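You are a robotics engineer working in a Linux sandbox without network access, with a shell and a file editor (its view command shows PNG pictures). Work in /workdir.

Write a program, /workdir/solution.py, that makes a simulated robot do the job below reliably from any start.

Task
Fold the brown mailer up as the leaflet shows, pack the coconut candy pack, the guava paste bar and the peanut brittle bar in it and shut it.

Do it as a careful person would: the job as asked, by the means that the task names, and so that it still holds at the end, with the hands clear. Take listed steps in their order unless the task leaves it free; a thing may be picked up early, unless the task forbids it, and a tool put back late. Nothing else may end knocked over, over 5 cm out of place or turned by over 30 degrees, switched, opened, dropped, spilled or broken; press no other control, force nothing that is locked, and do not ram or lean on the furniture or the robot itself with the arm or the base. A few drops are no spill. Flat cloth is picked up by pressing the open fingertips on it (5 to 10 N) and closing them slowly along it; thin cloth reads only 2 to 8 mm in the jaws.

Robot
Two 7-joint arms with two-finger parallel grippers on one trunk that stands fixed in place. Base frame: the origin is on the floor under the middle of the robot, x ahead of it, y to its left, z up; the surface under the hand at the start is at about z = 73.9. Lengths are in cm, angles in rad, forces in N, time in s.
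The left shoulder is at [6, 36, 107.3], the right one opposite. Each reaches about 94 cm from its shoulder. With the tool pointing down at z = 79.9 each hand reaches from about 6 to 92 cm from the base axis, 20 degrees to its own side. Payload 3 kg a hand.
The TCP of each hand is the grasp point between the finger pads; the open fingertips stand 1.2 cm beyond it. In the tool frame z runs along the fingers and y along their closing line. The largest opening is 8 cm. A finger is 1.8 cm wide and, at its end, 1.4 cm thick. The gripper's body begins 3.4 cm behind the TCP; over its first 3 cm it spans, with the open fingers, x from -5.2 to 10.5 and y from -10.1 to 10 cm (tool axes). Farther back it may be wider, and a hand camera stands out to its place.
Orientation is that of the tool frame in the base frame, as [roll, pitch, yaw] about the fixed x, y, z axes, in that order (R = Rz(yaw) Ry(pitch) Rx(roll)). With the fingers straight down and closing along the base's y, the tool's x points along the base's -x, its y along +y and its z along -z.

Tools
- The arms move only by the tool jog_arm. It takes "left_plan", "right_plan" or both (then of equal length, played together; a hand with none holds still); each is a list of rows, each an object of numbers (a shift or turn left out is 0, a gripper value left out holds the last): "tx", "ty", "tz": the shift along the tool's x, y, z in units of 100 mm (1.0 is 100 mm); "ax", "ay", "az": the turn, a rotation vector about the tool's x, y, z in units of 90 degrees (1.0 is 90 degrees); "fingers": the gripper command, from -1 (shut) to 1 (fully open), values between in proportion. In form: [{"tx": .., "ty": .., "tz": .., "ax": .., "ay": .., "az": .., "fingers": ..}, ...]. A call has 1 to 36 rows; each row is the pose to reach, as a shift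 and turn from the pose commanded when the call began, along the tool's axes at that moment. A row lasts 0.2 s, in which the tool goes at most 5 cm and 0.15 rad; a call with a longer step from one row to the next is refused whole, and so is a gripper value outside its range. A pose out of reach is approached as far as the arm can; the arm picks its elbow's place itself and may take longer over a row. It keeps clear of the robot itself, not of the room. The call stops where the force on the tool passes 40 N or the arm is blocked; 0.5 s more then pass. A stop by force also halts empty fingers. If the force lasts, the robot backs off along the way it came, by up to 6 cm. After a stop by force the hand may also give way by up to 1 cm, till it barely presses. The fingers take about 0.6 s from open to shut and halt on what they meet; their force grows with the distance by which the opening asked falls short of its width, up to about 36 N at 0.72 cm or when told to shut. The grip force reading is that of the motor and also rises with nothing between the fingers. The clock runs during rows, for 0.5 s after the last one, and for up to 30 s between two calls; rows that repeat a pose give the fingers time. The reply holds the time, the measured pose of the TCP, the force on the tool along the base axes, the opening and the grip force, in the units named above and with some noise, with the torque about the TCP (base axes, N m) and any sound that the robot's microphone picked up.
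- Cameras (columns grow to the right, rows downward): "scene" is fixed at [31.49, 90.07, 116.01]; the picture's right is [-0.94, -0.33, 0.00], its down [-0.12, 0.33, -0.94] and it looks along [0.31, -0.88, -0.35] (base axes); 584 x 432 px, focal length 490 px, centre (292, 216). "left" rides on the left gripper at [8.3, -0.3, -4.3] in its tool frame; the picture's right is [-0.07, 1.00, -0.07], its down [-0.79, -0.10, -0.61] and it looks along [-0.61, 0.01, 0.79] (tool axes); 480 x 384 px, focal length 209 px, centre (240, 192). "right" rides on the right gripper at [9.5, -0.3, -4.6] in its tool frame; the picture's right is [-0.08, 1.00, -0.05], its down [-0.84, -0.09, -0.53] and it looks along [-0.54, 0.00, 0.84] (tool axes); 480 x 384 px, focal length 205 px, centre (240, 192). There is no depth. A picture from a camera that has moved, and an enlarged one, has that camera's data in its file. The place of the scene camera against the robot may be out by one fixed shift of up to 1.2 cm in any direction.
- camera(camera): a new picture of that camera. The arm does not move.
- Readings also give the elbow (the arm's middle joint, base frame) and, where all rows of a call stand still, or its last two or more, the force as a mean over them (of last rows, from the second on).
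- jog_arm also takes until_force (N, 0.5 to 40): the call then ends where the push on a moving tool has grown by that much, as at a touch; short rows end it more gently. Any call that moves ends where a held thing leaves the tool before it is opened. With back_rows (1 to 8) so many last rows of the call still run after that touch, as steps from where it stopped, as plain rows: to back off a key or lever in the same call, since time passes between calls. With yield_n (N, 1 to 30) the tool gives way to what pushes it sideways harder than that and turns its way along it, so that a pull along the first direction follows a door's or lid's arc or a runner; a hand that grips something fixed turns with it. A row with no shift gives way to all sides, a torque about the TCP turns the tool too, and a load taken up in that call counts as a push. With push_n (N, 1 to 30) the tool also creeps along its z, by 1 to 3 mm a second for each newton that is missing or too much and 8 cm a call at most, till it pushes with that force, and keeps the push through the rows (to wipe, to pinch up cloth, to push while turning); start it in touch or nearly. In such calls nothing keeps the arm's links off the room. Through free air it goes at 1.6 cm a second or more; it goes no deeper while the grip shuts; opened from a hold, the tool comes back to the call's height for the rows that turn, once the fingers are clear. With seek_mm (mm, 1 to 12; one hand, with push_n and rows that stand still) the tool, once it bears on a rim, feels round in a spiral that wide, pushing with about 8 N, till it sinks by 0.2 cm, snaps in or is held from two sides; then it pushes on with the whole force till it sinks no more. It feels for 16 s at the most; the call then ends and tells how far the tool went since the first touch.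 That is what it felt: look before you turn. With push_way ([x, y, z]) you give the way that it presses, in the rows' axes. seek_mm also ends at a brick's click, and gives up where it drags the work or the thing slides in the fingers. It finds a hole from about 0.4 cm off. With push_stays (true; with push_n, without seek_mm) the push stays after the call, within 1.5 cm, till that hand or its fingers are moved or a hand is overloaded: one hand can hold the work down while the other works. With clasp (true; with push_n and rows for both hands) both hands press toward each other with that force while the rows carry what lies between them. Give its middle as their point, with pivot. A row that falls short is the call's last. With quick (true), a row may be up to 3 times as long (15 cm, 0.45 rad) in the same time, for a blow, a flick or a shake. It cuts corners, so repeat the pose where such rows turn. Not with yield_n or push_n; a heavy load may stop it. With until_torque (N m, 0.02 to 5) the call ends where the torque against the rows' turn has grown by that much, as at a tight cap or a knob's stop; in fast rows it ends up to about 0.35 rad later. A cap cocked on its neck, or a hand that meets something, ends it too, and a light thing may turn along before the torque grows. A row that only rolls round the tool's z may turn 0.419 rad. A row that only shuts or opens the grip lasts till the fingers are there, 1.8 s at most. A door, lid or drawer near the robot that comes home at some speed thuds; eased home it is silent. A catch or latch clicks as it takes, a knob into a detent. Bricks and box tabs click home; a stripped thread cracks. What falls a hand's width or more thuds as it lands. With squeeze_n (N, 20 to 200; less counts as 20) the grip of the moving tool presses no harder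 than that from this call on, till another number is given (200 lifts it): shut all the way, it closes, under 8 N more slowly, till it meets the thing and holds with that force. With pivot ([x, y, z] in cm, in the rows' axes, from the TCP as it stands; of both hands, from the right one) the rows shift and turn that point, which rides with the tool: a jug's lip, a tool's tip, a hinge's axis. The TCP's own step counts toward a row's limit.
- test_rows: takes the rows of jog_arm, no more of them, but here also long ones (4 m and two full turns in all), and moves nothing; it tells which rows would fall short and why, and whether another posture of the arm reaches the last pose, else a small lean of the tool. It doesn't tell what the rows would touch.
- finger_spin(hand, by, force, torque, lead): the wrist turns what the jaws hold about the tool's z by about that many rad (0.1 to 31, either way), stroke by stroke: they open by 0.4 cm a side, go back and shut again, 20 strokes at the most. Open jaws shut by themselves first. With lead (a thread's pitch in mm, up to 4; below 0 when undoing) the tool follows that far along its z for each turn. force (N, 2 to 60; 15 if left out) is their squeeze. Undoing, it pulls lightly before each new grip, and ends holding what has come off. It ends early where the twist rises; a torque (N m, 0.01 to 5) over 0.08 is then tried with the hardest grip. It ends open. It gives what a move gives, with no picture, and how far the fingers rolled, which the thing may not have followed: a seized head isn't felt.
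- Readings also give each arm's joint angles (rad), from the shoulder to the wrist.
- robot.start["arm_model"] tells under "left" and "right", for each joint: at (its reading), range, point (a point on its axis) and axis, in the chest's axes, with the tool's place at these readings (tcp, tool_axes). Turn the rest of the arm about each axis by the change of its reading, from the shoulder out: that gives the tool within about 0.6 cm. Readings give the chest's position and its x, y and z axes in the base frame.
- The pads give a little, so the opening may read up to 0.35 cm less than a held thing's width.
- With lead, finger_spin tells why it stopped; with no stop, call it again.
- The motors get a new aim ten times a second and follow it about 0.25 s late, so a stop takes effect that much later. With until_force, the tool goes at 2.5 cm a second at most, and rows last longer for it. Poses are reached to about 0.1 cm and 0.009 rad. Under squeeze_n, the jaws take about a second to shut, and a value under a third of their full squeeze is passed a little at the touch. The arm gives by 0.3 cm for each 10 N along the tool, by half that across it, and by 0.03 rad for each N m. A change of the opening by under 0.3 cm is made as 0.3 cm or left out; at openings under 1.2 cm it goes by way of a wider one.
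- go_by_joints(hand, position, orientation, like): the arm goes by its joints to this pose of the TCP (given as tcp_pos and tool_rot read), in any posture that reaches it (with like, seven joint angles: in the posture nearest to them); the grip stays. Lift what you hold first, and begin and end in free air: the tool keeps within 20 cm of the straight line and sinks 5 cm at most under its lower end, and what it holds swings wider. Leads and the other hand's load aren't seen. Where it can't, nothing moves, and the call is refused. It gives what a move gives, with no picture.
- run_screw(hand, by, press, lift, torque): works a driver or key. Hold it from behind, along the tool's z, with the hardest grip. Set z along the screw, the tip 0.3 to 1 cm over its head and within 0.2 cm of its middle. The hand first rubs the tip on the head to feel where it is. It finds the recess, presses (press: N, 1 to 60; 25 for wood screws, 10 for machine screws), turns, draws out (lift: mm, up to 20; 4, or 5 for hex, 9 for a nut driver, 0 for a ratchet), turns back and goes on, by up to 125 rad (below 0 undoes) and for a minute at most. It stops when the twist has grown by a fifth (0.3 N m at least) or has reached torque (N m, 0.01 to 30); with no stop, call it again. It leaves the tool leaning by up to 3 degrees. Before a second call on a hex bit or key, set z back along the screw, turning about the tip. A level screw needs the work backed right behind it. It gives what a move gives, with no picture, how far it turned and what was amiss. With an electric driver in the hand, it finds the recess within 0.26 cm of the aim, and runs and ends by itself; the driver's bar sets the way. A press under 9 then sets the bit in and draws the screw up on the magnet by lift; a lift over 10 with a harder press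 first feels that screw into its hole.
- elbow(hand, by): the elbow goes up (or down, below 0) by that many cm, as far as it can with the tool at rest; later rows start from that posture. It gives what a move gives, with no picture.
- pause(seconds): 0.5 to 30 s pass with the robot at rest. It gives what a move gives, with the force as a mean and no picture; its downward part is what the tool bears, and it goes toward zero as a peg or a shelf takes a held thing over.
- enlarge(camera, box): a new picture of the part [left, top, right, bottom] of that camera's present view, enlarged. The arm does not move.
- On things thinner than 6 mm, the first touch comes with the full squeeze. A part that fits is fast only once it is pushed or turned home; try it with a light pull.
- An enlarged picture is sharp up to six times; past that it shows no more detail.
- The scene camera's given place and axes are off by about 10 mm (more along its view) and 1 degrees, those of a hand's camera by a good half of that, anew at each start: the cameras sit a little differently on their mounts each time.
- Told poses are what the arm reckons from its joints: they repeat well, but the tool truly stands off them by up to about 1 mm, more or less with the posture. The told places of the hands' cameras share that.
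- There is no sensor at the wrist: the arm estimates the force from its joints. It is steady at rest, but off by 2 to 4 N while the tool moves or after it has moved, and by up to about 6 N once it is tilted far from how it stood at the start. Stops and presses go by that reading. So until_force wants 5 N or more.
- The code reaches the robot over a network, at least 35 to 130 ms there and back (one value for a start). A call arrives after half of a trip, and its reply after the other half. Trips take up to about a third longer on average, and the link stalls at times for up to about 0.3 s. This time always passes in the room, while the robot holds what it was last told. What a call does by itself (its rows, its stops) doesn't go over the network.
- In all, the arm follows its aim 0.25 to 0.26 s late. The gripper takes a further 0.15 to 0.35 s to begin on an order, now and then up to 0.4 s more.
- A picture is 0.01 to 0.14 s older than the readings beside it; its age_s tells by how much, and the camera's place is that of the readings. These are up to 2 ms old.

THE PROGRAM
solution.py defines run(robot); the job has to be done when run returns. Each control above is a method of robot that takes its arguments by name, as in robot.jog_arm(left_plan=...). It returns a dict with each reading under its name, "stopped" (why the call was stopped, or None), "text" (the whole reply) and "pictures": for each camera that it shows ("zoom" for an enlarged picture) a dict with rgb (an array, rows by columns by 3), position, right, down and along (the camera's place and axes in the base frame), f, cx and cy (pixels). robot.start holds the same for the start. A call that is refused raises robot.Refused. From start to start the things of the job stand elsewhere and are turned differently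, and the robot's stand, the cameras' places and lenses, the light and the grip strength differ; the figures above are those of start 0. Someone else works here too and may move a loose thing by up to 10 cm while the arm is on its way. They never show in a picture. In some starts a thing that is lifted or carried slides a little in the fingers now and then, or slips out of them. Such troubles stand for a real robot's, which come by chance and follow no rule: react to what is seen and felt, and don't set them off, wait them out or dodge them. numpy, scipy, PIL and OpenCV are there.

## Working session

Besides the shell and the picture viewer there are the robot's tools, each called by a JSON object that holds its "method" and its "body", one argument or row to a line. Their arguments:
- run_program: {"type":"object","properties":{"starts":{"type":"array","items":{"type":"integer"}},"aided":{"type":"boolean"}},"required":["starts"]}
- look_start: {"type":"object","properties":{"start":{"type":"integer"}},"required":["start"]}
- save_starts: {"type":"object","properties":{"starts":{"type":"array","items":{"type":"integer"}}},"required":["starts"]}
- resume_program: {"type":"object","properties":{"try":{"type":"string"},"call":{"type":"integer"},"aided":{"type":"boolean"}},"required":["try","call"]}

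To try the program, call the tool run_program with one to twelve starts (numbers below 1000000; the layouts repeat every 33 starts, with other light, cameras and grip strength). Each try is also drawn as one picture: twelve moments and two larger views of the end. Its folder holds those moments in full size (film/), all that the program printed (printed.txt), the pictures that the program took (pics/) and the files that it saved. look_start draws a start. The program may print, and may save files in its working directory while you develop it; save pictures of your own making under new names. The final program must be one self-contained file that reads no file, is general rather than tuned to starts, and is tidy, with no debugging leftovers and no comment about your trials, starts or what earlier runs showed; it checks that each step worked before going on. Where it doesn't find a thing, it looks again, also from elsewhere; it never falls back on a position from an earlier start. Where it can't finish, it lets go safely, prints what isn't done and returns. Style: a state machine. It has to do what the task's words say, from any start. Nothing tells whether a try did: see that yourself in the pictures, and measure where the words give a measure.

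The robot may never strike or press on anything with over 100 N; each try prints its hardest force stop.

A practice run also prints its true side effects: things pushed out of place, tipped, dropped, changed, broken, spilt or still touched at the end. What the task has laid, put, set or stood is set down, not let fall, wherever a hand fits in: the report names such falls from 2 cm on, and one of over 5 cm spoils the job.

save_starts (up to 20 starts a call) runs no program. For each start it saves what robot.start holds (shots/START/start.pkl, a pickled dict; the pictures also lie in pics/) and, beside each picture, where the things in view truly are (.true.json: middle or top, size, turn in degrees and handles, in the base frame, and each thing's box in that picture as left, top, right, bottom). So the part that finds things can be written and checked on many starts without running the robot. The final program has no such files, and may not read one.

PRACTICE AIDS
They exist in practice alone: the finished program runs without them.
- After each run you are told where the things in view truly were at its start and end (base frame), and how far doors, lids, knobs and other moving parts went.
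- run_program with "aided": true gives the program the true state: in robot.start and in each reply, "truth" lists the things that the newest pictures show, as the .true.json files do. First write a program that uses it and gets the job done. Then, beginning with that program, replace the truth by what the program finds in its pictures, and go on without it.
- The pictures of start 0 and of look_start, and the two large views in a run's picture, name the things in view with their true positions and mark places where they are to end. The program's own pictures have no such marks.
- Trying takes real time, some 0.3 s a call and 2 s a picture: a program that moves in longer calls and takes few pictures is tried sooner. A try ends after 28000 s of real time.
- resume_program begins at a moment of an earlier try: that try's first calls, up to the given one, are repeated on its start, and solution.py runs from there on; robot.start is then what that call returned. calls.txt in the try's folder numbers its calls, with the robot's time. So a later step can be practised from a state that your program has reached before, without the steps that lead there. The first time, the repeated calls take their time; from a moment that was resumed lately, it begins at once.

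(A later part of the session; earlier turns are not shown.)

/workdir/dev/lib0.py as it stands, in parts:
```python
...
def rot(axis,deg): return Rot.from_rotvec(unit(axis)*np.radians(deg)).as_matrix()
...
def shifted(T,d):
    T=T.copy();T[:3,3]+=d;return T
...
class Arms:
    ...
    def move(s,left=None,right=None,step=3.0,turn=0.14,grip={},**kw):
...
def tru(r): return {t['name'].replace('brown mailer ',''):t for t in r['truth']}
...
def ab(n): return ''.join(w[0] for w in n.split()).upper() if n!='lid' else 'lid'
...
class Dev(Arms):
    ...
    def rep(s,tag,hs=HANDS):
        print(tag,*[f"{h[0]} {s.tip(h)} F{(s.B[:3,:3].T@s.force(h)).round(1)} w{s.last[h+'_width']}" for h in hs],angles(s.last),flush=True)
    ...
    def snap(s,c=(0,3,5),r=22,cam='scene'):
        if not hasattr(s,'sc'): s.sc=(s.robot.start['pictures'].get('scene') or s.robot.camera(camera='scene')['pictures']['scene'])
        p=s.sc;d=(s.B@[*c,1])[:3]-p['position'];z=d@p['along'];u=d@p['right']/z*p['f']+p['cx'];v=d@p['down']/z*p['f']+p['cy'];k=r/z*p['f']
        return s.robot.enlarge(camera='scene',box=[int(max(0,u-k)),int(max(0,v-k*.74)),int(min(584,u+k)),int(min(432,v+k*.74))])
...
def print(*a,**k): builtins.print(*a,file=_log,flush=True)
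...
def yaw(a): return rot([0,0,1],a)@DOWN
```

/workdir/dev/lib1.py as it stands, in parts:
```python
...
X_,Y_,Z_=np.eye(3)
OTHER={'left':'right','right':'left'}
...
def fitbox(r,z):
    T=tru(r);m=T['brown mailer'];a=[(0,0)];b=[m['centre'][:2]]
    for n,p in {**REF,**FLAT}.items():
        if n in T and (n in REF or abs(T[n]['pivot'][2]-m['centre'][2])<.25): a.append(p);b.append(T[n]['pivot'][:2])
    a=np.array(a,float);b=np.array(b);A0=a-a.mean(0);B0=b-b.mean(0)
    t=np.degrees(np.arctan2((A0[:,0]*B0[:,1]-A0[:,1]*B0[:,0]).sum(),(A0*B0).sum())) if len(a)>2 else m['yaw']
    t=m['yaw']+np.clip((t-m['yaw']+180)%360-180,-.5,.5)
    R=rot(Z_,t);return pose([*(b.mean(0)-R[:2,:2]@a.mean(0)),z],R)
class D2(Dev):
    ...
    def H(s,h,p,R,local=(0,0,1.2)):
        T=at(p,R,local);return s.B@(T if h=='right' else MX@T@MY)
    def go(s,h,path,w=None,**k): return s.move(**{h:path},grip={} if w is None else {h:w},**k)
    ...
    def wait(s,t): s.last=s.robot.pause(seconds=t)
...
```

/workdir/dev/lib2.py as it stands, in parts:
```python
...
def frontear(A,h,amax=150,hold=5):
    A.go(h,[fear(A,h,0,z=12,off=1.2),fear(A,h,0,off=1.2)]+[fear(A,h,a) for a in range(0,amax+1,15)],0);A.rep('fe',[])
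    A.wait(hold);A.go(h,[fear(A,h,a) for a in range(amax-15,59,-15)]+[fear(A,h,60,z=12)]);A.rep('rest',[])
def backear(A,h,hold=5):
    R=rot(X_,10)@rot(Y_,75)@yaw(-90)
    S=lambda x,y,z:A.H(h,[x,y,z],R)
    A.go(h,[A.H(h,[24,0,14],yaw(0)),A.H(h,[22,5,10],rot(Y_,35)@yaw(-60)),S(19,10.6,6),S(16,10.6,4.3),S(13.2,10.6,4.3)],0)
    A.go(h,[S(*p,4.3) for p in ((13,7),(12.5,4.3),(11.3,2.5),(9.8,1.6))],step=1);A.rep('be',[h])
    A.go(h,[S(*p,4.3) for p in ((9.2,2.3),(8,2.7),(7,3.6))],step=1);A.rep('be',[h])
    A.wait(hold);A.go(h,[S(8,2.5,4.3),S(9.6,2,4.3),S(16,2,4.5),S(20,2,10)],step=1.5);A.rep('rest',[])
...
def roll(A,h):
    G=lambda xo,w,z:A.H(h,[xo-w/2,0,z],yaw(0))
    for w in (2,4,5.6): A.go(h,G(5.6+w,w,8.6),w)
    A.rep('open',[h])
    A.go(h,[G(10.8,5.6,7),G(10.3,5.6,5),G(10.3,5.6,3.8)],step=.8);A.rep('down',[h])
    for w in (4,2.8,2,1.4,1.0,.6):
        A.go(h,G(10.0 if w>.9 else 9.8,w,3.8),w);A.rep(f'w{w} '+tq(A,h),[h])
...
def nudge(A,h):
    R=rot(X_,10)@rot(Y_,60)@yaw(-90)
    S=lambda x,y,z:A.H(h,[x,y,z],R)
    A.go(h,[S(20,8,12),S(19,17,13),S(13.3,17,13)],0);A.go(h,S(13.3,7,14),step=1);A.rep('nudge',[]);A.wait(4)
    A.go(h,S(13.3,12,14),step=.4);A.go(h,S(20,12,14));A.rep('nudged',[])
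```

```bash
cd /workdir; ls; ls dev; cat dev/lib0.py dev/lib1.py dev/lib2.py dev/tail.py dev/mk.sh dev/last.sh
```

```text
dev
pics
runs
shots
solution.py
start0
tmp
blankposes.pkl
e1.py
e10.py
e11.py
e12.py
e13.py
e14.py
e15.py
e16.py
e17.py
e18.py
e2.py
e3.py
e4.py
e5.py
e6.py
e7.py
e8.py
e9.py
geo.py
handview.py
kin.py
last.sh
lib0.py
lib1.py
lib2.py
mk.sh
mont.py
rect.py
t1.py
tail.py
topview.py
tru.py
import numpy as np, pickle, json, time
from scipy.spatial.transform import Rotation as Rot, Slerp
np.set_printoptions(precision=2,suppress=True,linewidth=200)
HANDS=('left','right')
def unit(v):
    v=np.asarray(v,float); return v/np.linalg.norm(v)
def pose(p,R):
    T=np.eye(4);T[:3,:3]=R;T[:3,3]=p;return T
def rot(axis,deg): return Rot.from_rotvec(unit(axis)*np.radians(deg)).as_matrix()
def frame(z,x):
    z=unit(z);x=np.asarray(x,float);x=unit(x-z*(x@z));return np.column_stack([x,np.cross(z,x),z])
def blend(A,B,s):
    r=Rot.from_matrix(A[:3,:3].T@B[:3,:3]).as_rotvec()
    return pose(A[:3,3]*(1-s)+B[:3,3]*s,A[:3,:3]@Rot.from_rotvec(r*s).as_matrix())
def gap(A,B): return np.linalg.norm(A[:3,3]-B[:3,3]),Rot.from_matrix(A[:3,:3].T@B[:3,:3]).magnitude()
def shifted(T,d):
    T=T.copy();T[:3,3]+=d;return T
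def at(p,R,local=(0,0,1.2)):
    return pose(np.asarray(p,float)-R@np.asarray(local,float),R)
class Arms:
    def __init__(s,robot):
        s.robot=robot; s.last=robot.start
        if 'left_tcp_pos' not in s.last: s.last=robot.pause(seconds=0.5)
        s.cmd={h:s.meas(h) for h in HANDS}
    def meas(s,h): return pose(s.last[h+'_tcp_pos'],Rot.from_euler('xyz',s.last[h+'_tool_rot']).as_matrix())
    def force(s,h): return np.array(s.last[h+'_ft_force'])
    def rows(s,h,path,grip=None):
        I=np.linalg.inv(s.cmd[h]);out=[]
        for i,T in enumerate(path):
            D=I@T;r=Rot.from_matrix(D[:3,:3]).as_rotvec()/(np.pi/2)
            d=dict(zip(('tx','ty','tz','ax','ay','az'),map(float,[*D[:3,3]/10,*r])))
            if grip is not None:d['fingers']=float(np.clip((np.interp(i+1,[0,len(path)],grip) if isinstance(grip,tuple) else grip)/4-1,-1,1))
            out.append(d)
        return out
    def move(s,left=None,right=None,step=3.0,turn=0.14,grip={},**kw):
        way={h:([w] if isinstance(w,np.ndarray) else list(w)) for h,w in (('left',left),('right',right)) if w is not None}
        n=max(len(w) for w in way.values())
        way={h:[s.cmd[h]]+w+[w[-1]]*(n-len(w)) for h,w in way.items()}
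        path={h:[] for h in way}
        for i in range(n):
            k=max(max(int(np.ceil(d/step-1e-6)),int(np.ceil(a/turn-1e-6)),1) for d,a in (gap(w[i],w[i+1]) for w in way.values()))
            for h,w in way.items(): path[h]+=[blend(w[i],w[i+1],(j+1)/k) for j in range(k)]
        N=len(next(iter(path.values())))
        for i in range(0,N,36):
            s.last=r=s.robot.jog_arm(**{h+'_plan':s.rows(h,p[i:i+36],grip.get(h)) for h,p in path.items()},**kw)
            extra={k:v for k,v in r.items() if k not in('text','truth','pictures','t','stopped','stops so far') and not k.startswith(('left_','right_','chest','stopped in')) and 'joints allow' not in k}
            if extra: print('   EXTRA',extra)
            for h,p in path.items(): s.cmd[h]=p[i:i+36][-1]
            far=[k for k in r if 'out of reach' in k]
            if r['stopped'] or far or 'push_n' in kw:
                if r['stopped'] or far: 
                    print('   STOP',r['stopped'],far)
                    if 'until_force' not in kw and 'push_n' not in kw: raise RuntimeError('stopped')
                for h in path: s.cmd[h]=s.meas(h)
                return False
        return True
    def sync(s,*hs):
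        for h in hs or HANDS: s.cmd[h]=s.meas(h)
    def grip(s,**g):
        return s.move(**{h:s.cmd[h] for h in g},grip=g)
def tru(r): return {t['name'].replace('brown mailer ',''):t for t in r['truth']}
def boxframe(r):
    m=tru(r)['brown mailer']
    return pose([m['centre'][0],m['centre'][1],m['foot_top_z'][0]],rot([0,0,1],m['yaw']))
def ab(n): return ''.join(w[0] for w in n.split()).upper() if n!='lid' else 'lid'
def angles(r):
    T=tru(r);m=T.get('brown mailer',{})
    return ' '.join(f"{ab(n)}={t['now']:.0f}" for n,t in sorted(T.items()) if abs(t.get('now',0))>.6)+f" | {m.get('centre')} yaw {m.get('yaw')} tilt {m.get('tilt')}"
class Dev(Arms):
    def __init__(s,robot,B=None):
        super().__init__(robot); s.B=boxframe(s.last) if B is None else B
    def tip(s,h): return (np.linalg.inv(s.B)@s.meas(h)@[0,0,1.2,1])[:3]
    def rep(s,tag,hs=HANDS):
        print(tag,*[f"{h[0]} {s.tip(h)} F{(s.B[:3,:3].T@s.force(h)).round(1)} w{s.last[h+'_width']}" for h in hs],angles(s.last),flush=True)
    def P(s,p,R,local=(0,0,1.2)): return s.B@at(p,R,local)
    def snap(s,c=(0,3,5),r=22,cam='scene'):
        if not hasattr(s,'sc'): s.sc=(s.robot.start['pictures'].get('scene') or s.robot.camera(camera='scene')['pictures']['scene'])
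        p=s.sc;d=(s.B@[*c,1])[:3]-p['position'];z=d@p['along'];u=d@p['right']/z*p['f']+p['cx'];v=d@p['down']/z*p['f']+p['cy'];k=r/z*p['f']
        return s.robot.enlarge(camera='scene',box=[int(max(0,u-k)),int(max(0,v-k*.74)),int(min(584,u+k)),int(min(432,v+k*.74))])
DOWN=frame([0,0,-1],[0,-1,0])
import builtins
_log=open('log.txt','w')
def print(*a,**k): builtins.print(*a,file=_log,flush=True)
def press(A,h,n):
    A.move(**{h:[A.cmd[h]]*4},push_n=n,push_stays=True,push_way=list(map(float,A.cmd[h][:3,:3].T@[0,0,-1])))
def release(A,h,up=2):
    A.move(**{h:shifted(A.cmd[h],[0,0,up])});A.sync(h)
def yaw(a): return rot([0,0,1],a)@DOWN
MX=np.diag([-1.,1,1,1]);MY=np.diag([1.,-1,1,1])
X_,Y_,Z_=np.eye(3)
OTHER={'left':'right','right':'left'}
REF={'front wall':(0,-5.65),'back wall':(0,5.65),'left outer wall':(-9.82,0),'right outer wall':(9.82,0)}
FLAT={'left inner wall':(-18.02,0),'right inner wall':(18.02,0),'left wall top':(-17.33,0),'right wall top':(17.33,0),'lid':(0,13.15)}
def fitbox(r,z):
    T=tru(r);m=T['brown mailer'];a=[(0,0)];b=[m['centre'][:2]]
    for n,p in {**REF,**FLAT}.items():
        if n in T and (n in REF or abs(T[n]['pivot'][2]-m['centre'][2])<.25): a.append(p);b.append(T[n]['pivot'][:2])
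    a=np.array(a,float);b=np.array(b);A0=a-a.mean(0);B0=b-b.mean(0)
    t=np.degrees(np.arctan2((A0[:,0]*B0[:,1]-A0[:,1]*B0[:,0]).sum(),(A0*B0).sum())) if len(a)>2 else m['yaw']
    t=m['yaw']+np.clip((t-m['yaw']+180)%360-180,-.5,.5)
    R=rot(Z_,t);return pose([*(b.mean(0)-R[:2,:2]@a.mean(0)),z],R)
class D2(Dev):
    def __init__(s,robot,z=None):
        super().__init__(robot);s.seen={}
        if z: s.B=fitbox(s.last,z)
    def look(s): s.B=fitbox(s.last,s.B[2,3])
    def H(s,h,p,R,local=(0,0,1.2)):
        T=at(p,R,local);return s.B@(T if h=='right' else MX@T@MY)
    def go(s,h,path,w=None,**k): return s.move(**{h:path},grip={} if w is None else {h:w},**k)
    def up(s,h,d): s.go(h,shifted(s.cmd[h],[0,0,d]))
    def wait(s,t): s.last=s.robot.pause(seconds=t)
    def rep(s,tag,hs=HANDS):
        T=tru(s.last);m=T.get('brown mailer');o=''
        if m:
            D=np.linalg.inv(s.B)@fitbox(s.last,m['centre'][2]-.15);o=f"| {D[:3,3].round(1)} {np.degrees(np.arctan2(D[1,0],D[0,0])):.1f} t{m['tilt']}"
        ch=[]
        for n,t in sorted(T.items()):
            if 'now' in t and abs(t['now']-s.seen.get(n,0))>1.2: ch.append(f"{ab(n)}={t['now']:.0f}");s.seen[n]=t['now']
        snd=[v for k,v in s.last.items() if 'sound' in k or 'heard' in k]
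        print(tag,*[f"{h[0]}{s.tip(h).round(1)}F{(s.B[:3,:3].T@s.force(h)).round().astype(int)}" for h in hs],*ch,o,*snd)
def touch(A,h,p,R):
    A.go(h,A.H(h,[*p,1.5],R));A.go(h,[A.H(h,[*p,.5],R),A.H(h,[*p,-.25],R)],step=.4);z=A.tip(h)[2]+.01;A.up(h,1);return z
def align(A,G):
    R=yaw(90);c=np.array([14.75+.86+.15,5.8+1.33+.15])
    A.move(right=A.H('right',[*c,4],R),left=A.H('left',[*c*[1,-1],4],R),grip={'left':0,'right':0})
    zs=[touch(A,'right',c+.5,R),touch(A,'left',(c+.5)*[1,-1],R)];print('z',zs,A.B[2,3]+np.mean(zs));A.B[2,3]+=np.mean(zs)
    def both(d,z): return dict(right=A.H('right',[*c+d,z],R),left=A.H('left',[*(c+d)*[1,-1],z],R))
    A.move(**both(.5,.08),step=.5);A.move(**both(0,.08));A.rep('in')
    B0=A.B;G=pose([G[0],G[1],B0[2,3]],rot(Z_,G[2]));W=[]
    for s in np.linspace(0,1,6)[1:]: A.B=blend(B0,G,s);W.append(both(0,.08))
    A.move(**{h:[w[h] for w in W] for h in HANDS},step=1.2);A.rep('moved')
    A.move(**{h:[both(.4,.1)[h],both(.4,4)[h]] for h in HANDS});A.look()
def front(A,h,x,a,L,tilt,w,dz=.15):
    t=np.radians(a);n=dz-.15
    return A.H(h,[x,-5.65-L*np.cos(t)+n*np.sin(t),.15+L*np.sin(t)+n*np.cos(t)],rot(X_,tilt)@yaw(90),(0,w/2,1.2))
def liftfront(A):
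    RL=rot(X_,-8)@rot(Y_,8)@yaw(180);X=5
    A.move(left=A.H('left',[3,4,2],RL),right=[A.H('right',[15,-10,4],yaw(90)),front(A,'right',X,0,8.1,3,8,2)],grip={'right':8})
    A.go('left',[A.H('left',[3,4,.9],RL),A.H('left',[3,4,-.1],RL)],step=.35);A.rep('press')
    F=lambda a,L,t,dz=.09:front(A,'right',X,a,L,t,8,dz)
    A.go('right',[F(0,8.1,3),F(0,7.1,3)],step=.7);A.rep('pre')
    A.go('right',[F(a,7.05,3-.35*a) for a in (4,8,12,17,22,28)]);A.rep('up');A.wait(2)
    A.go('right',[F(28,8.3,0),F(14,8.3,3),F(0,8.1,3,.12)],step=1.5);A.rep('off')
    A.go('right',[F(0,7.3,3,.12),F(10,7.2,5),F(20,7.0,12),F(30,6.6,22),F(42,6,32),F(55,5.2,35)]);A.rep('under')
    A.go('right',front(A,'right',X,55,5.2,35,0));A.go('right',[A.cmd['right']],0);A.rep('pinch');print(A.last['right_width'])
def flip(A):
    X=5;RL=rot(Y_,10)@yaw(180)
    A.go('left',[shifted(A.cmd['left'],[0,0,2]),A.H('left',[6,21,2],RL)])
    A.go('right',[front(A,'right',X,a,5.2,90-a,0) for a in (67,78,90)]);A.rep('90')
    A.go('left',[A.H('left',[6,21,.9],RL),A.H('left',[6,21,0],RL)],step=.35);A.rep('press')
    def Q(a,c=0): t=np.radians(a);r=11.3-c;return A.H('right',[X,5.65-r*np.cos(t),5.35+r*np.sin(t)],yaw(90))
    A.go('right',[Q(a,.05) for a in range(10,71,10)]);A.rep('70');A.snap((0,8,10),28)
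    A.go('right',[Q(80,.25),Q(88,.45)]);A.rep('88')
    A.go('left',[shifted(A.cmd['left'],[0,0,4]),A.H('left',[22,12,22],yaw(150))]);A.rep('free')
    A.go('right',[Q(100,.4),Q(110,.25),Q(120,.1),Q(130)]);A.rep('130')
    A.go('right',[Q(140),Q(150),Q(162)]);A.rep('162');A.snap((0,8,10),28);A.wait(6)
    A.go('right',[Q(a) for a in range(150,89,-15)]);A.rep('90')
    A.go('right',[Q(a) for a in range(75,-1,-15)]);A.rep('0');A.snap((0,8,10),28)
def tq(A,h): return f"w{A.last[h+'_width']} T{(A.B[:3,:3].T@A.last[h+'_torque']).round(2)}"
def scoop(A):
    X=7.5;RH=rot(Y_,15)@yaw(90);W=5.4
    def E(a,t,d=2.4,off=0):
        r=np.radians(a);return A.H('left',[X,-5.65-7.45*np.cos(r)-off,7.45*np.sin(r)],rot(X_,t)@yaw(90),(0,W/2,1.2-d))
    e=(.86,0,1.2)
    A.move(right=A.H('right',[7,1,2],RH,e),left=[A.H('left',[15,-10,4],yaw(90)),shifted(E(0,30,off=1.6),[0,0,4])],grip={'left':W,'right':6})
    A.go('right',[A.H('right',[7,1,.9],RH,e),A.H('right',[7,1,-.3],RH,e)],step=.35);A.look();A.rep('press',['right'])
    A.go('left',[E(0,30,off=1.6),E(0,30),E(12,33),E(24,35),front(A,'left',X,55,4.6,35,0)],step=1);A.rep('in')
    A.go('left',[A.cmd['left']]*8,(W,1.3));A.go('left',[A.cmd['left']],0);A.rep('pinch');print(tq(A,'left'))
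def flip(A,hold=10):
    X=7.5;L=4.6;RH=rot(X_,-22)@yaw(180);e=(.86,0,1.2);HP=[5,21]
    A.go('right',[shifted(A.cmd['right'],[0,0,3]),A.H('right',[10,14,4],yaw(135)),A.H('right',[*HP,2],RH,e)],4)
    A.go('left',[front(A,'left',X,a,L,90-a,0) for a in (67,78,90)]);A.rep('90');print(tq(A,'left'))
    A.go('left',shifted(A.cmd['left'],[0,0,-.4]));L=A.tip('left')[2]-.15;A.rep('down',['left'])
    A.go('right',[A.H('right',[*HP,.9],RH,e),A.H('right',[*HP,-.5],RH,e)],step=.35);A.rep('press',['right'])
    def Q(a,c=-.1): t=np.radians(a);r=11.3-c;return A.H('left',[X,5.65-r*np.cos(t),L+.15+r*np.sin(t)],yaw(90))
    A.go('left',[Q(b) for b in range(10,131,10)]+[Q(137),Q(143),Q(148)]);A.rep('141');print(tq(A,'left'))
    A.wait(hold)
    A.go('left',[Q(a) for a in range(125,79,-15)]);A.rep('80')
    A.go('right',[shifted(A.cmd['right'],[0,0,4]),A.H('right',[24,22,18],yaw(150)),A.H('right',[30,5,20],yaw(90))]);A.rep('free')
    A.go('left',[Q(a) for a in range(70,1,-12)]+[Q(0,0)]);A.rep('0');A.snap((0,8,10),28)
def fear(A,h,a,r=3.3,z=4.6,off=0):
    t=np.radians(a);d=np.array([np.cos(t),np.sin(t)]);n=np.array([d[1],-d[0]])
    return A.H(h,[*([9.49,-5.65]+r*d+(1.02+off)*n),z],yaw(a))
def frontear(A,h,amax=150,hold=5):
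    A.go(h,[fear(A,h,0,z=12,off=1.2),fear(A,h,0,off=1.2)]+[fear(A,h,a) for a in range(0,amax+1,15)],0);A.rep('fe',[])
    A.wait(hold);A.go(h,[fear(A,h,a) for a in range(amax-15,59,-15)]+[fear(A,h,60,z=12)]);A.rep('rest',[])
def backear(A,h,hold=5):
    R=rot(X_,10)@rot(Y_,75)@yaw(-90)
    S=lambda x,y,z:A.H(h,[x,y,z],R)
    A.go(h,[A.H(h,[24,0,14],yaw(0)),A.H(h,[22,5,10],rot(Y_,35)@yaw(-60)),S(19,10.6,6),S(16,10.6,4.3),S(13.2,10.6,4.3)],0)
    A.go(h,[S(*p,4.3) for p in ((13,7),(12.5,4.3),(11.3,2.5),(9.8,1.6))],step=1);A.rep('be',[h])
    A.go(h,[S(*p,4.3) for p in ((9.2,2.3),(8,2.7),(7,3.6))],step=1);A.rep('be',[h])
    A.wait(hold);A.go(h,[S(8,2.5,4.3),S(9.6,2,4.3),S(16,2,4.5),S(20,2,10)],step=1.5);A.rep('rest',[])
def about(A,T,p,axis,deg):
    R=rot(axis,deg);return A.B@pose(np.array(p)-R@p,R)@np.linalg.inv(A.B)@T
def side(A,h):
    o=OTHER[h];sg=1 if h=='right' else -1;T0=A.cmd[o]
    S=lambda x,z,t,w=0:A.H(h,[x,0,z],rot(Y_,t)@yaw(0),(0,w/2+1.33,1.2))
    U=lambda x,z:A.H(h,[x,-3.6,z],rot(Y_,45)@yaw(-90),(.86,0,1.2))
    A.go(h,[U(27,9),U(27,2.7)],0)
    A.go(o,shifted(T0,[0,0,6]),step=1)
    A.go(h,[U(23.5,2.7)],step=1)
    A.move(**{o:T0,h:U(22.8,4.5)},step=1)
    A.go(h,[U(21,7.5),U(18.8,9.8)],step=1);A.rep('up',[h])
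    A.go(h,[S(*p) for p in ((18,10,50),(14,10.4,50),(9.8,10.6,45),(7.2,10.2,25),(5.2,8.8,5))],step=1);A.rep('s',[h])
def roll(A,h):
    G=lambda xo,w,z:A.H(h,[xo-w/2,0,z],yaw(0))
    for w in (2,4,5.6): A.go(h,G(5.6+w,w,8.6),w)
    A.rep('open',[h])
    A.go(h,[G(10.8,5.6,7),G(10.3,5.6,5),G(10.3,5.6,3.8)],step=.8);A.rep('down',[h])
    for w in (4,2.8,2,1.4,1.0,.6):
        A.go(h,G(10.0 if w>.9 else 9.8,w,3.8),w);A.rep(f'w{w} '+tq(A,h),[h])
def park(A,h,c,ang,to,ang2):
    z=A.B[2,3]
    W=lambda p,a,dz:at([*p,z+dz],rot(Z_,a)@frame([0,0,-1],[-1,0,0]))
    A.go(h,[shifted(A.cmd[h],[0,-6 if h=='right' else 6,4]),W(c,ang,8),W(c,ang,.4)],7.5);A.go(h,[A.cmd[h]],0);print('w',A.last[h+'_width'])
    A.go(h,[W(c,ang,4),W(to,ang2,4),W(to,ang2,.45)]);A.go(h,[A.cmd[h]],7.5);A.go(h,W(to,ang2,10))

def nudge(A,h):
    R=rot(X_,10)@rot(Y_,60)@yaw(-90)
    S=lambda x,y,z:A.H(h,[x,y,z],R)
    A.go(h,[S(20,8,12),S(19,17,13),S(13.3,17,13)],0);A.go(h,S(13.3,7,14),step=1);A.rep('nudge',[]);A.wait(4)
    A.go(h,S(13.3,12,14),step=.4);A.go(h,S(20,12,14));A.rep('nudged',[])
_run=run
def run(robot):
    try: _run(robot)
    except Exception:
        import traceback;print(''.join(traceback.format_exc().splitlines(True)[-9:])[:900])
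#!/bin/bash
cd /workdir; cat dev/lib0.py dev/lib1.py dev/lib2.py dev/$1.py dev/tail.py > solution.py
#!/bin/bash
# usage: last.sh [cols] [scale]
d=$(ls -d /workdir/runs/*/ | sort -V | tail -1); echo $d; cat $d/log.txt
ls $d/pics/*_zoom.png >/dev/null 2>&1 && python3 /workdir/dev/mont.py /workdir/tmp/a.png ${1:-3} ${2:-0.8} $d/pics/*_zoom.png
date
```

```bash
cd /workdir; cat dev/e18.py; ls tries 2>/dev/null | tail -20; ls -d */ ; cat shots/0/pics/*scene*.true.json | head -c 5000
```

```text
def run(robot):
    A=D2(robot,73.885)
    scoop(A);flip(A,25);nudge(A,'right');A.wait(10);A.rep('later',[])
dev/
pics/
runs/
shots/
start0/
tmp/
{"time_s": 0.0, "things": [{"name": "brown mailer", "centre": [54.9, -8.9, 74.0], "size": [19.6, 11.3, 0.3], "yaw": -126.0, "tilt": 0, "foot_top_z": [73.9, 74.2], "box": [289, 210, 387, 245]}, {"name": "coconut candy pack", "centre": [55.5, -48.6, 74.7], "corners": [[50.5, -52.2, 73.9], [55.3, -54.8, 73.9], [60.5, -45.1, 73.9], [55.7, -42.5, 73.9]], "top_z": 75.5, "box": [349, 169, 387, 185]}, {"name": "brown mailer inside", "top": [55.2, -9.1, 74.2], "size": [15.2, 8.6], "yaw": -126.0}, {"name": "guava paste bar", "centre": [36.4, -34.7, 74.7], "size": [9.7, 4.6, 1.6], "yaw": 133.0, "tilt": 0, "foot_top_z": [73.9, 75.5], "box": [412, 188, 451, 206]}, {"name": "peanut brittle bar", "centre": [47.3, 25.6, 74.6], "size": [9.9, 4.5, 1.5], "yaw": -139.0, "tilt": 0, "foot_top_z": [73.9, 75.4], "box": [299, 289, 366, 322]}, {"name": "brown mailer left front ear", "centre": [54.4, 6.3, 74.0], "handles": [[55.8, 7.6, 74.0]], "moves": "turns", "axis": [0.81, -0.58, 0.0], "pivot": [52.7, 4.4, 74.0], "now": -0.0, "shut_open": [90.0, 0.0], "box": [303, 245, 344, 261]}, {"name": "brown mailer front wall", "centre": [47.3, -3.4, 74.0], "moves": "turns",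 "axis": [0.58, 0.81, 0.0], "pivot": [50.3, -5.6, 74.0], "now": 0.0, "shut_open": [90.0, 0.0], "box": [321, 224, 412, 257]}, {"name": "brown mailer left outer wall", "centre": [62.8, 2.2, 74.0], "moves": "turns", "axis": [0.81, -0.58, 0.0], "pivot": [60.6, -0.9, 74.0], "now": -0.0, "shut_open": [90.0, 0.0], "box": [259, 228, 320, 255]}, {"name": "brown mailer left wall top", "centre": [65.2, 5.5, 74.0], "moves": "turns", "axis": [0.81, -0.58, 0.0], "pivot": [65.0, 5.2, 74.0], "now": 0.0, "shut_open": [90.0, 0.0], "box": [258, 236, 289, 255]}, {"name": "brown mailer left inner wall", "centre": [67.6, 8.8, 74.0], "handles": [[69.3, 11.1, 74.0]], "moves": "turns", "axis": [0.81, -0.58, 0.0], "pivot": [65.4, 5.8, 74.0], "now": 0.0, "shut_open": [90.0, 0.0], "box": [228, 237, 286, 264]}, {"name": "brown mailer right front ear", "centre": [40.4, -13.2, 74.0], "handles": [[39.5, -15.0, 74.0]], "moves": "turns", "axis": [-0.81, 0.58, 0.0], "pivot": [41.7, -11.0, 74.0], "now": -0.0, "shut_open": [90.0, 0.0], "box": [387, 220, 421, 234]}, {"name": "brown mailer right inner wall", "centre": [42.2, -26.5, 74.0], "handles": [[40.5, -28.9, 74.0]], "moves": "turns", "axis": [-0.81, 0.58, 0.0], "pivot": [44.4, -23.5, 74.0], "now": 0.0, "shut_open": [90.0, 0.0], "box": [380, 199, 430, 216]}, {"name": "brown mailer right wall top", "centre": [44.6, -23.2, 74.0], "moves": "turns", "axis": [-0.81, 0.58, 0.0], "pivot": [44.8, -22.9, 74.0], "now": 0.0, "shut_open": [90.0, 0.0], "box": [377, 204, 411, 217]}, {"name": "brown mailer right back ear", "centre": [55.4, -24.0, 74.0], "handles": [[54.0, -25.4, 74.0]], "moves": "turns", "axis": [-0.81, 0.58, 0.0], "pivot": [57.0, -22.1, 74.0], "now": 0.0, "shut_open": [90.0, 0.0], "box": [334, 200, 366, 210]}, {"name": "brown mailer left back ear", "centre":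 [69.4, -4.5, 74.0], "handles": [[70.2, -2.7, 74.0]], "moves": "turns", "axis": [0.81, -0.58, 0.0], "pivot": [68.1, -6.7, 74.0], "now": 0.0, "shut_open": [90.0, 0.0], "box": [256, 218, 288, 233]}, {"name": "brown mailer right outer wall", "centre": [47.0, -19.9, 74.0], "moves": "turns", "axis": [-0.81, 0.58, 0.0], "pivot": [49.2, -16.8, 74.0], "now": -0.0, "shut_open": [90.0, 0.0], "box": [355, 204, 410, 224]}]}
```

View /workdir/start0/pics/000_scene.png

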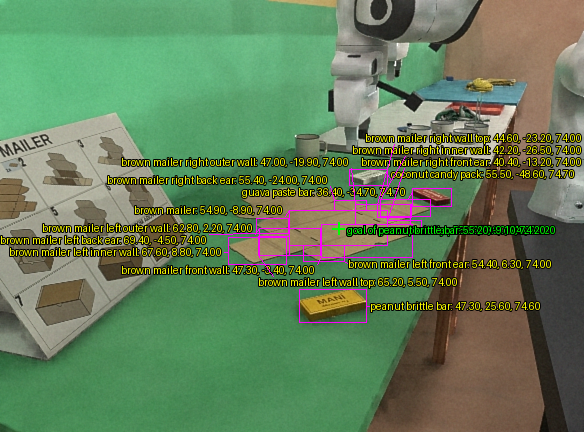

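```bash
cd /workdir; ls runs | tail -8; cat runs/043_start0/log.txt; cat runs/040_start0/log.txt; cat runs/043_start0/calls.txt | cut -c1-110 | tail -30; cat dev/e15.py dev/e16.py dev/e17.py
```

```text
036_start0
037_start0
038_start0
039_start0
040_start0
041_start0
042_start0
043_start0
press r[6.1 0.9 0.5]F[ 2 -5 16] | [ 0.  0. -0.] -0.0 t0
in l[-7.5 -8.3  3.8]F[-2 -4 -4] r[6.1 1.  0.5]F[ 1 -2 16] FW=29 RBE=1 RLW=1 | [-0.   0.2  0.2] -0.5 t1
pinch l[-7.5 -8.2  4. ]F[ 0 -1  1] r[6.1 1.1 0.5]F[ 0 -1 15] FW=53 | [-0.   0.3 -0. ] -0.8 t0
w0.29 T[ 0.32 -0.35 -0.4 ]
90 l[-7.4 -5.6  5. ]F[ 0 -2  5] r[ 5.  20.2  2.2]F[ 0 -2  0] FW=88 | [-0.1  0.3  0.1] -0.0 t0
w0.29 T[ 0.67 -0.01 -0.02]
down l[-7.4 -5.5  5. ]F[-1 -4 15] | [-0.1  0.3 -0. ] -0.0 t0
press r[ 5.  20.1  0.6]F[ 5 -8 19] | [-0.1  0.3 -0. ] -0.0 t0
141 l[-7.5 15.6 12.3]F[-1  2 20] r[ 4.9 20.4  0.6]F[ 5 -4 17] BW=139 FW=-55 LOW=-2 lid=6 RBE=-1 ROW=-2 | [-0.2 10.9  4.1] -0.4 t145
w0.29 T[-0.01  0.32 -0.25]
80 l[-7.5  3.7 16.2]F[-1  2 -1] r[ 4.9 20.4  0.6]F[ 5 -4 16] BW=76 FW=12 lid=1 | [-0.2  5.   5.7] 0.1 t77
free l[-7.5  3.7 16.3]F[ 1  0 -1] r[30.   5.1 20. ]F[ 0 -1 -1] BW=82 FW=8 LOW=-1 ROW=-0 | [-0.2  4.5  5.7] 0.4 t82
0 l[-7.5 -5.7  5.1]F[ 0 -1  2] r[30.   5.1 20. ]F[ 0 -2 -2] BW=65 FW=89 LOW=0 | [-0.2  0.1 -0. ] 0.1 t0
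nudge BW=92 RBE=0 | [-0.2  0.1 -0. ] 0.0 t0
nudged BW=79 | [-0.2  0.1 -0. ] -0.0 t0
later BW=77 | [-0.2  0.1 -0. ] -0.0 t0
w 4.2
lifted l[-7.3 -5.6 10.7]F[-1 -1  0] r[27.6 -3.6  2.1]F[ 1 -1  1] BW=68 FW=60 lid=2 RBE=84 RFE=87 | [ 0.  -0.7  2.9] -0.3 t30
under r[24.1 -3.5  2.1]F[ 3 -2 -1] ROW=3 | [ 0.  -0.8  2.9] -0.3 t30
down l[-7.2 -5.6  5. ]F[-3 -1 10] r[23.5 -3.5  3.9]F[ 3 -2 -1] FW=90 ROW=15 | [ 0.   0.1 -0. ] -0.0 t0
up r[19.4 -3.5  9.2]F[ 2 -2 -3] RLW=1 ROW=41 | [ 0.1  0.1 -0. ] -0.1 t0
s r[18.9  0.   9. ]F[ 1 -5 -1] ROW=46 | [ 0.   0.2 -0. ] 0.2 t0
s r[14.9  0.   9.4]F[ 3 -2  0] ROW=65 | [ 0.   0.2 -0. ] 0.2 t0
s r[10.8  0.   9.7]F[ 2 -1 -3] RBE=89 RFE=89 ROW=89 | [ 0.   0.1 -0. ] 0.0 t0
s r[8.5 0.1 9.7]F[ 5 -1 -2] RBE=92 ROW=90 | [-0.   0.2 -0. ] 0.4 t0
s r[6.6 0.1 8.7]F[ 3 -2  1] RBE=96 | [ 0.   0.2 -0. ] 0.2 t0
open r[8.4 0.1 8.7]F[-1 -1 -1] RBE=98 | [ 0.   0.1 -0. ] 0.0 t0
down r[7.6 0.  3.9]F[ 0 -2  2] RBE=92 ROW=89 | [ 0.   0.1 -0. ] 0.0 t0
w4 w4.03 T[-0.3   0.13  0.2 ] r[8.  0.1 3.8]F[1 1 1] RIW=85 | [ 0.1  0.1 -0. ] -0.3 t0
w2.8 w2.78 T[-0.2   0.11  0.1 ] r[8.7 0.  3.9]F[3 2 2] RBE=89 RIW=102 | [ 0.1  0.1 -0. ] -0.4 t0
w2 w2.38 T[-0.02  0.28  0.04] r[9.  0.  3.9]F[-3 -1  0] RIW=109 | [ 0.2  0.1 -0. ] -0.4 t0
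w1.4 w1.99 T[-0.04 -0.15 -0.2 ] r[9.2 0.  3.9]F[-5  0 -1] RIW=115 | [ 0.3  0.1 -0. ] -0.5 t0
w1.0 w1.82 T[-0.06  0.03 -0.14] r[ 9.3 -0.   3.9]F[-9 -1 -2] RIW=116 | [ 0.3  0.1 -0. ] -0.5 t0
w0.6 w1.82 T[-0.08  0.01 -0.12] r[ 9.3 -0.   3.9]F[-8 -1 -1] | [ 0.3  0.1 -0. ] -0.5 t0
20 24.6 s jog_arm
21 27.2 s jog_arm
22 28.3 s jog_arm
23 33.6 s jog_arm
24 35.5 s jog_arm
25 38.0 s jog_arm
26 39.4 s jog_arm
27 40.7 s jog_arm
28 44.9 s jog_arm
29 47.0 s jog_arm
30 50.2 s jog_arm
31 53.4 s jog_arm
32 54.5 s jog_arm
33 57.9 s jog_arm
34 59.6 s jog_arm
35 60.4 s jog_arm
36 62.5 s jog_arm
37 66.2 s jog_arm
38 91.8 s pause
39 93.3 s jog_arm
40 97.6 s jog_arm
41 99.6 s jog_arm
42 99.6 s camera
43 99.7 s enlarge
44 105.8 s jog_arm
45 108.6 s jog_arm
46 113.1 s pause
47 116.2 s jog_arm
48 117.4 s jog_arm
49 127.9 s pause
def run(robot):
    A=D2(robot,73.875)
    align(A,(41.4,-4.5,-90))
    RL=yaw(180);X=7.5;HP=[6,20]
    E=lambda y,z,t:A.H('right',[X,y,z],rot(X_,t)@yaw(90),(0,4,1.2))
    A.move(left=A.H('left',[*HP,2],RL),right=[A.H('right',[15,-10,4],yaw(90)),E(-14.2,2,25)],grip={'right':8,'left':4})
    A.go('left',[A.H('left',[*HP,.9],RL),A.H('left',[*HP,-.7],RL)],step=.35);A.look();A.rep('press',['left'])
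    A.go('right',[E(-14.2,-.9,25),E(-12.4,-.9,25),E(-12.2,1,30)],step=1);A.rep('under')
    A.go('right',front(A,'right',X,55,5.2,35,0),step=.5);A.rep('in',['right']);A.snap((0,0,5),22)
    A.go('right',[A.cmd['right']],0);A.rep('pinch');print(A.last['right_width'],A.last['right_torque'])
    A.go('right',[front(A,'right',X,a,5.2,90-a,0) for a in (67,78,90)]);A.rep('90');print(A.last['right_width'],A.last['right_torque'])
    def Q(a,c=0): t=np.radians(a);r=11.3-c;return A.H('right',[X,5.65-r*np.cos(t),5.35+r*np.sin(t)],yaw(90))
    for a in (30,60,90,120,150):
        A.go('right',[Q(b,.05) for b in (a-20,a-10,a)]);A.rep(f'Q{a}');print(A.last['right_width'],A.last['right_torque'])
        if a in(90,150):A.snap((0,8,10),28)
def run(robot):
    A=D2(robot,73.885)
    scoop(A);flip(A);A.wait(3);A.rep('later',[]);print(tru(A.last)['back wall']['now']);A.wait(20);A.rep('later',[]);print(tru(A.last)['back wall']['now'])
def run(robot):
    A=D2(robot,73.885)
    X=7.5;L=4.6
    def Q(a,c=-.1): t=np.radians(a);r=11.3-c;return A.H('left',[X,5.65-r*np.cos(t),L+.15+r*np.sin(t)],yaw(90))
    A.B=np.eye(4);A.B=A.meas('left')@np.linalg.inv(Q(120));print(A.B)
    A.B=pose([*A.B[:2,3],73.885],rot(Z_,-91.1));A.rep('s')
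    A.cmd['right'][2,3]-=1
    for a in (130,138,146,152,158):
        A.go('left',shifted(Q(a),[0,0,.6]));A.rep(f'Q{a}');print(tq(A,'left'),A.last['left_tcp_pos'],tru(A.last)['front wall']['pivot'])
    robot.camera(camera='left')
```

```bash
cd /workdir; cat >> dev/lib2.py <<'EOF'
def U_(A,h,x,z): return A.H(h,[x,-3.6,z],rot(Y_,45)@yaw(-90),(.86,0,1.2))
def precrease(A,h):
    o=OTHER[h];T0=A.cmd[o];U=lambda x,z:U_(A,h,x,z)
    A.go(h,[U(27,9),U(27,2.7)],0)
    A.go(o,shifted(T0,[0,0,6]),step=1)
    A.go(h,[U(23.5,2.7)],step=1)
    A.move(**{o:T0,h:U(22.8,4.5)},step=1)
    A.go(h,[U(21,7.5),U(18.8,9.8),U(17,11)],step=1);A.rep('up',[h]);A.wait(3)
    A.go(h,[U(21,7.5),U(27,5),U(28,14)],step=1.5);A.rep('pre',[h])
def side2(A,h):
    U=lambda x,z:U_(A,h,x,z)
    S=lambda x,z,t,w=0:A.H(h,[x,0,z],rot(Y_,t)@yaw(0),(0,w/2+1.33,1.2))
    A.go(h,[U(28,14),U(28,2.7),U(23,2.7)],0)
    A.go(h,[U(22.8,4.5),U(21,7.5),U(18.8,9.8)],step=1.5);A.rep('up',[h])
    A.go(h,[S(*p) for p in ((18,10,50),(14,10.4,50),(9.8,10.6,45),(7.2,10.2,25),(5.2,8.8,5))],step=1);A.rep('s',[h])
def wt(A,h):
    T=tru(A.last);I=np.linalg.inv(fitbox(A.last,A.B[2,3]))
    print([(ab(n),T[n]['now'],(I@[*T[n]['pivot'],1])[:3].round(2).tolist()) for n in (h+' outer wall',h+' wall top',h+' inner wall') if n in T])
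EOF
cat > dev/e19.py <<'EOF'
def run(robot):
    A=D2(robot,73.885);A.cmd['left'][2,3]-=.45
    frontear(A,'right');backear(A,'right');precrease(A,'right');nudge(A,'right');side2(A,'right');roll(A,'right');wt(A,'right')
    A.snap((9,0,5),12);robot.camera(camera='right')
EOF
bash dev/mk.sh e19
```

```text
(no output)
```

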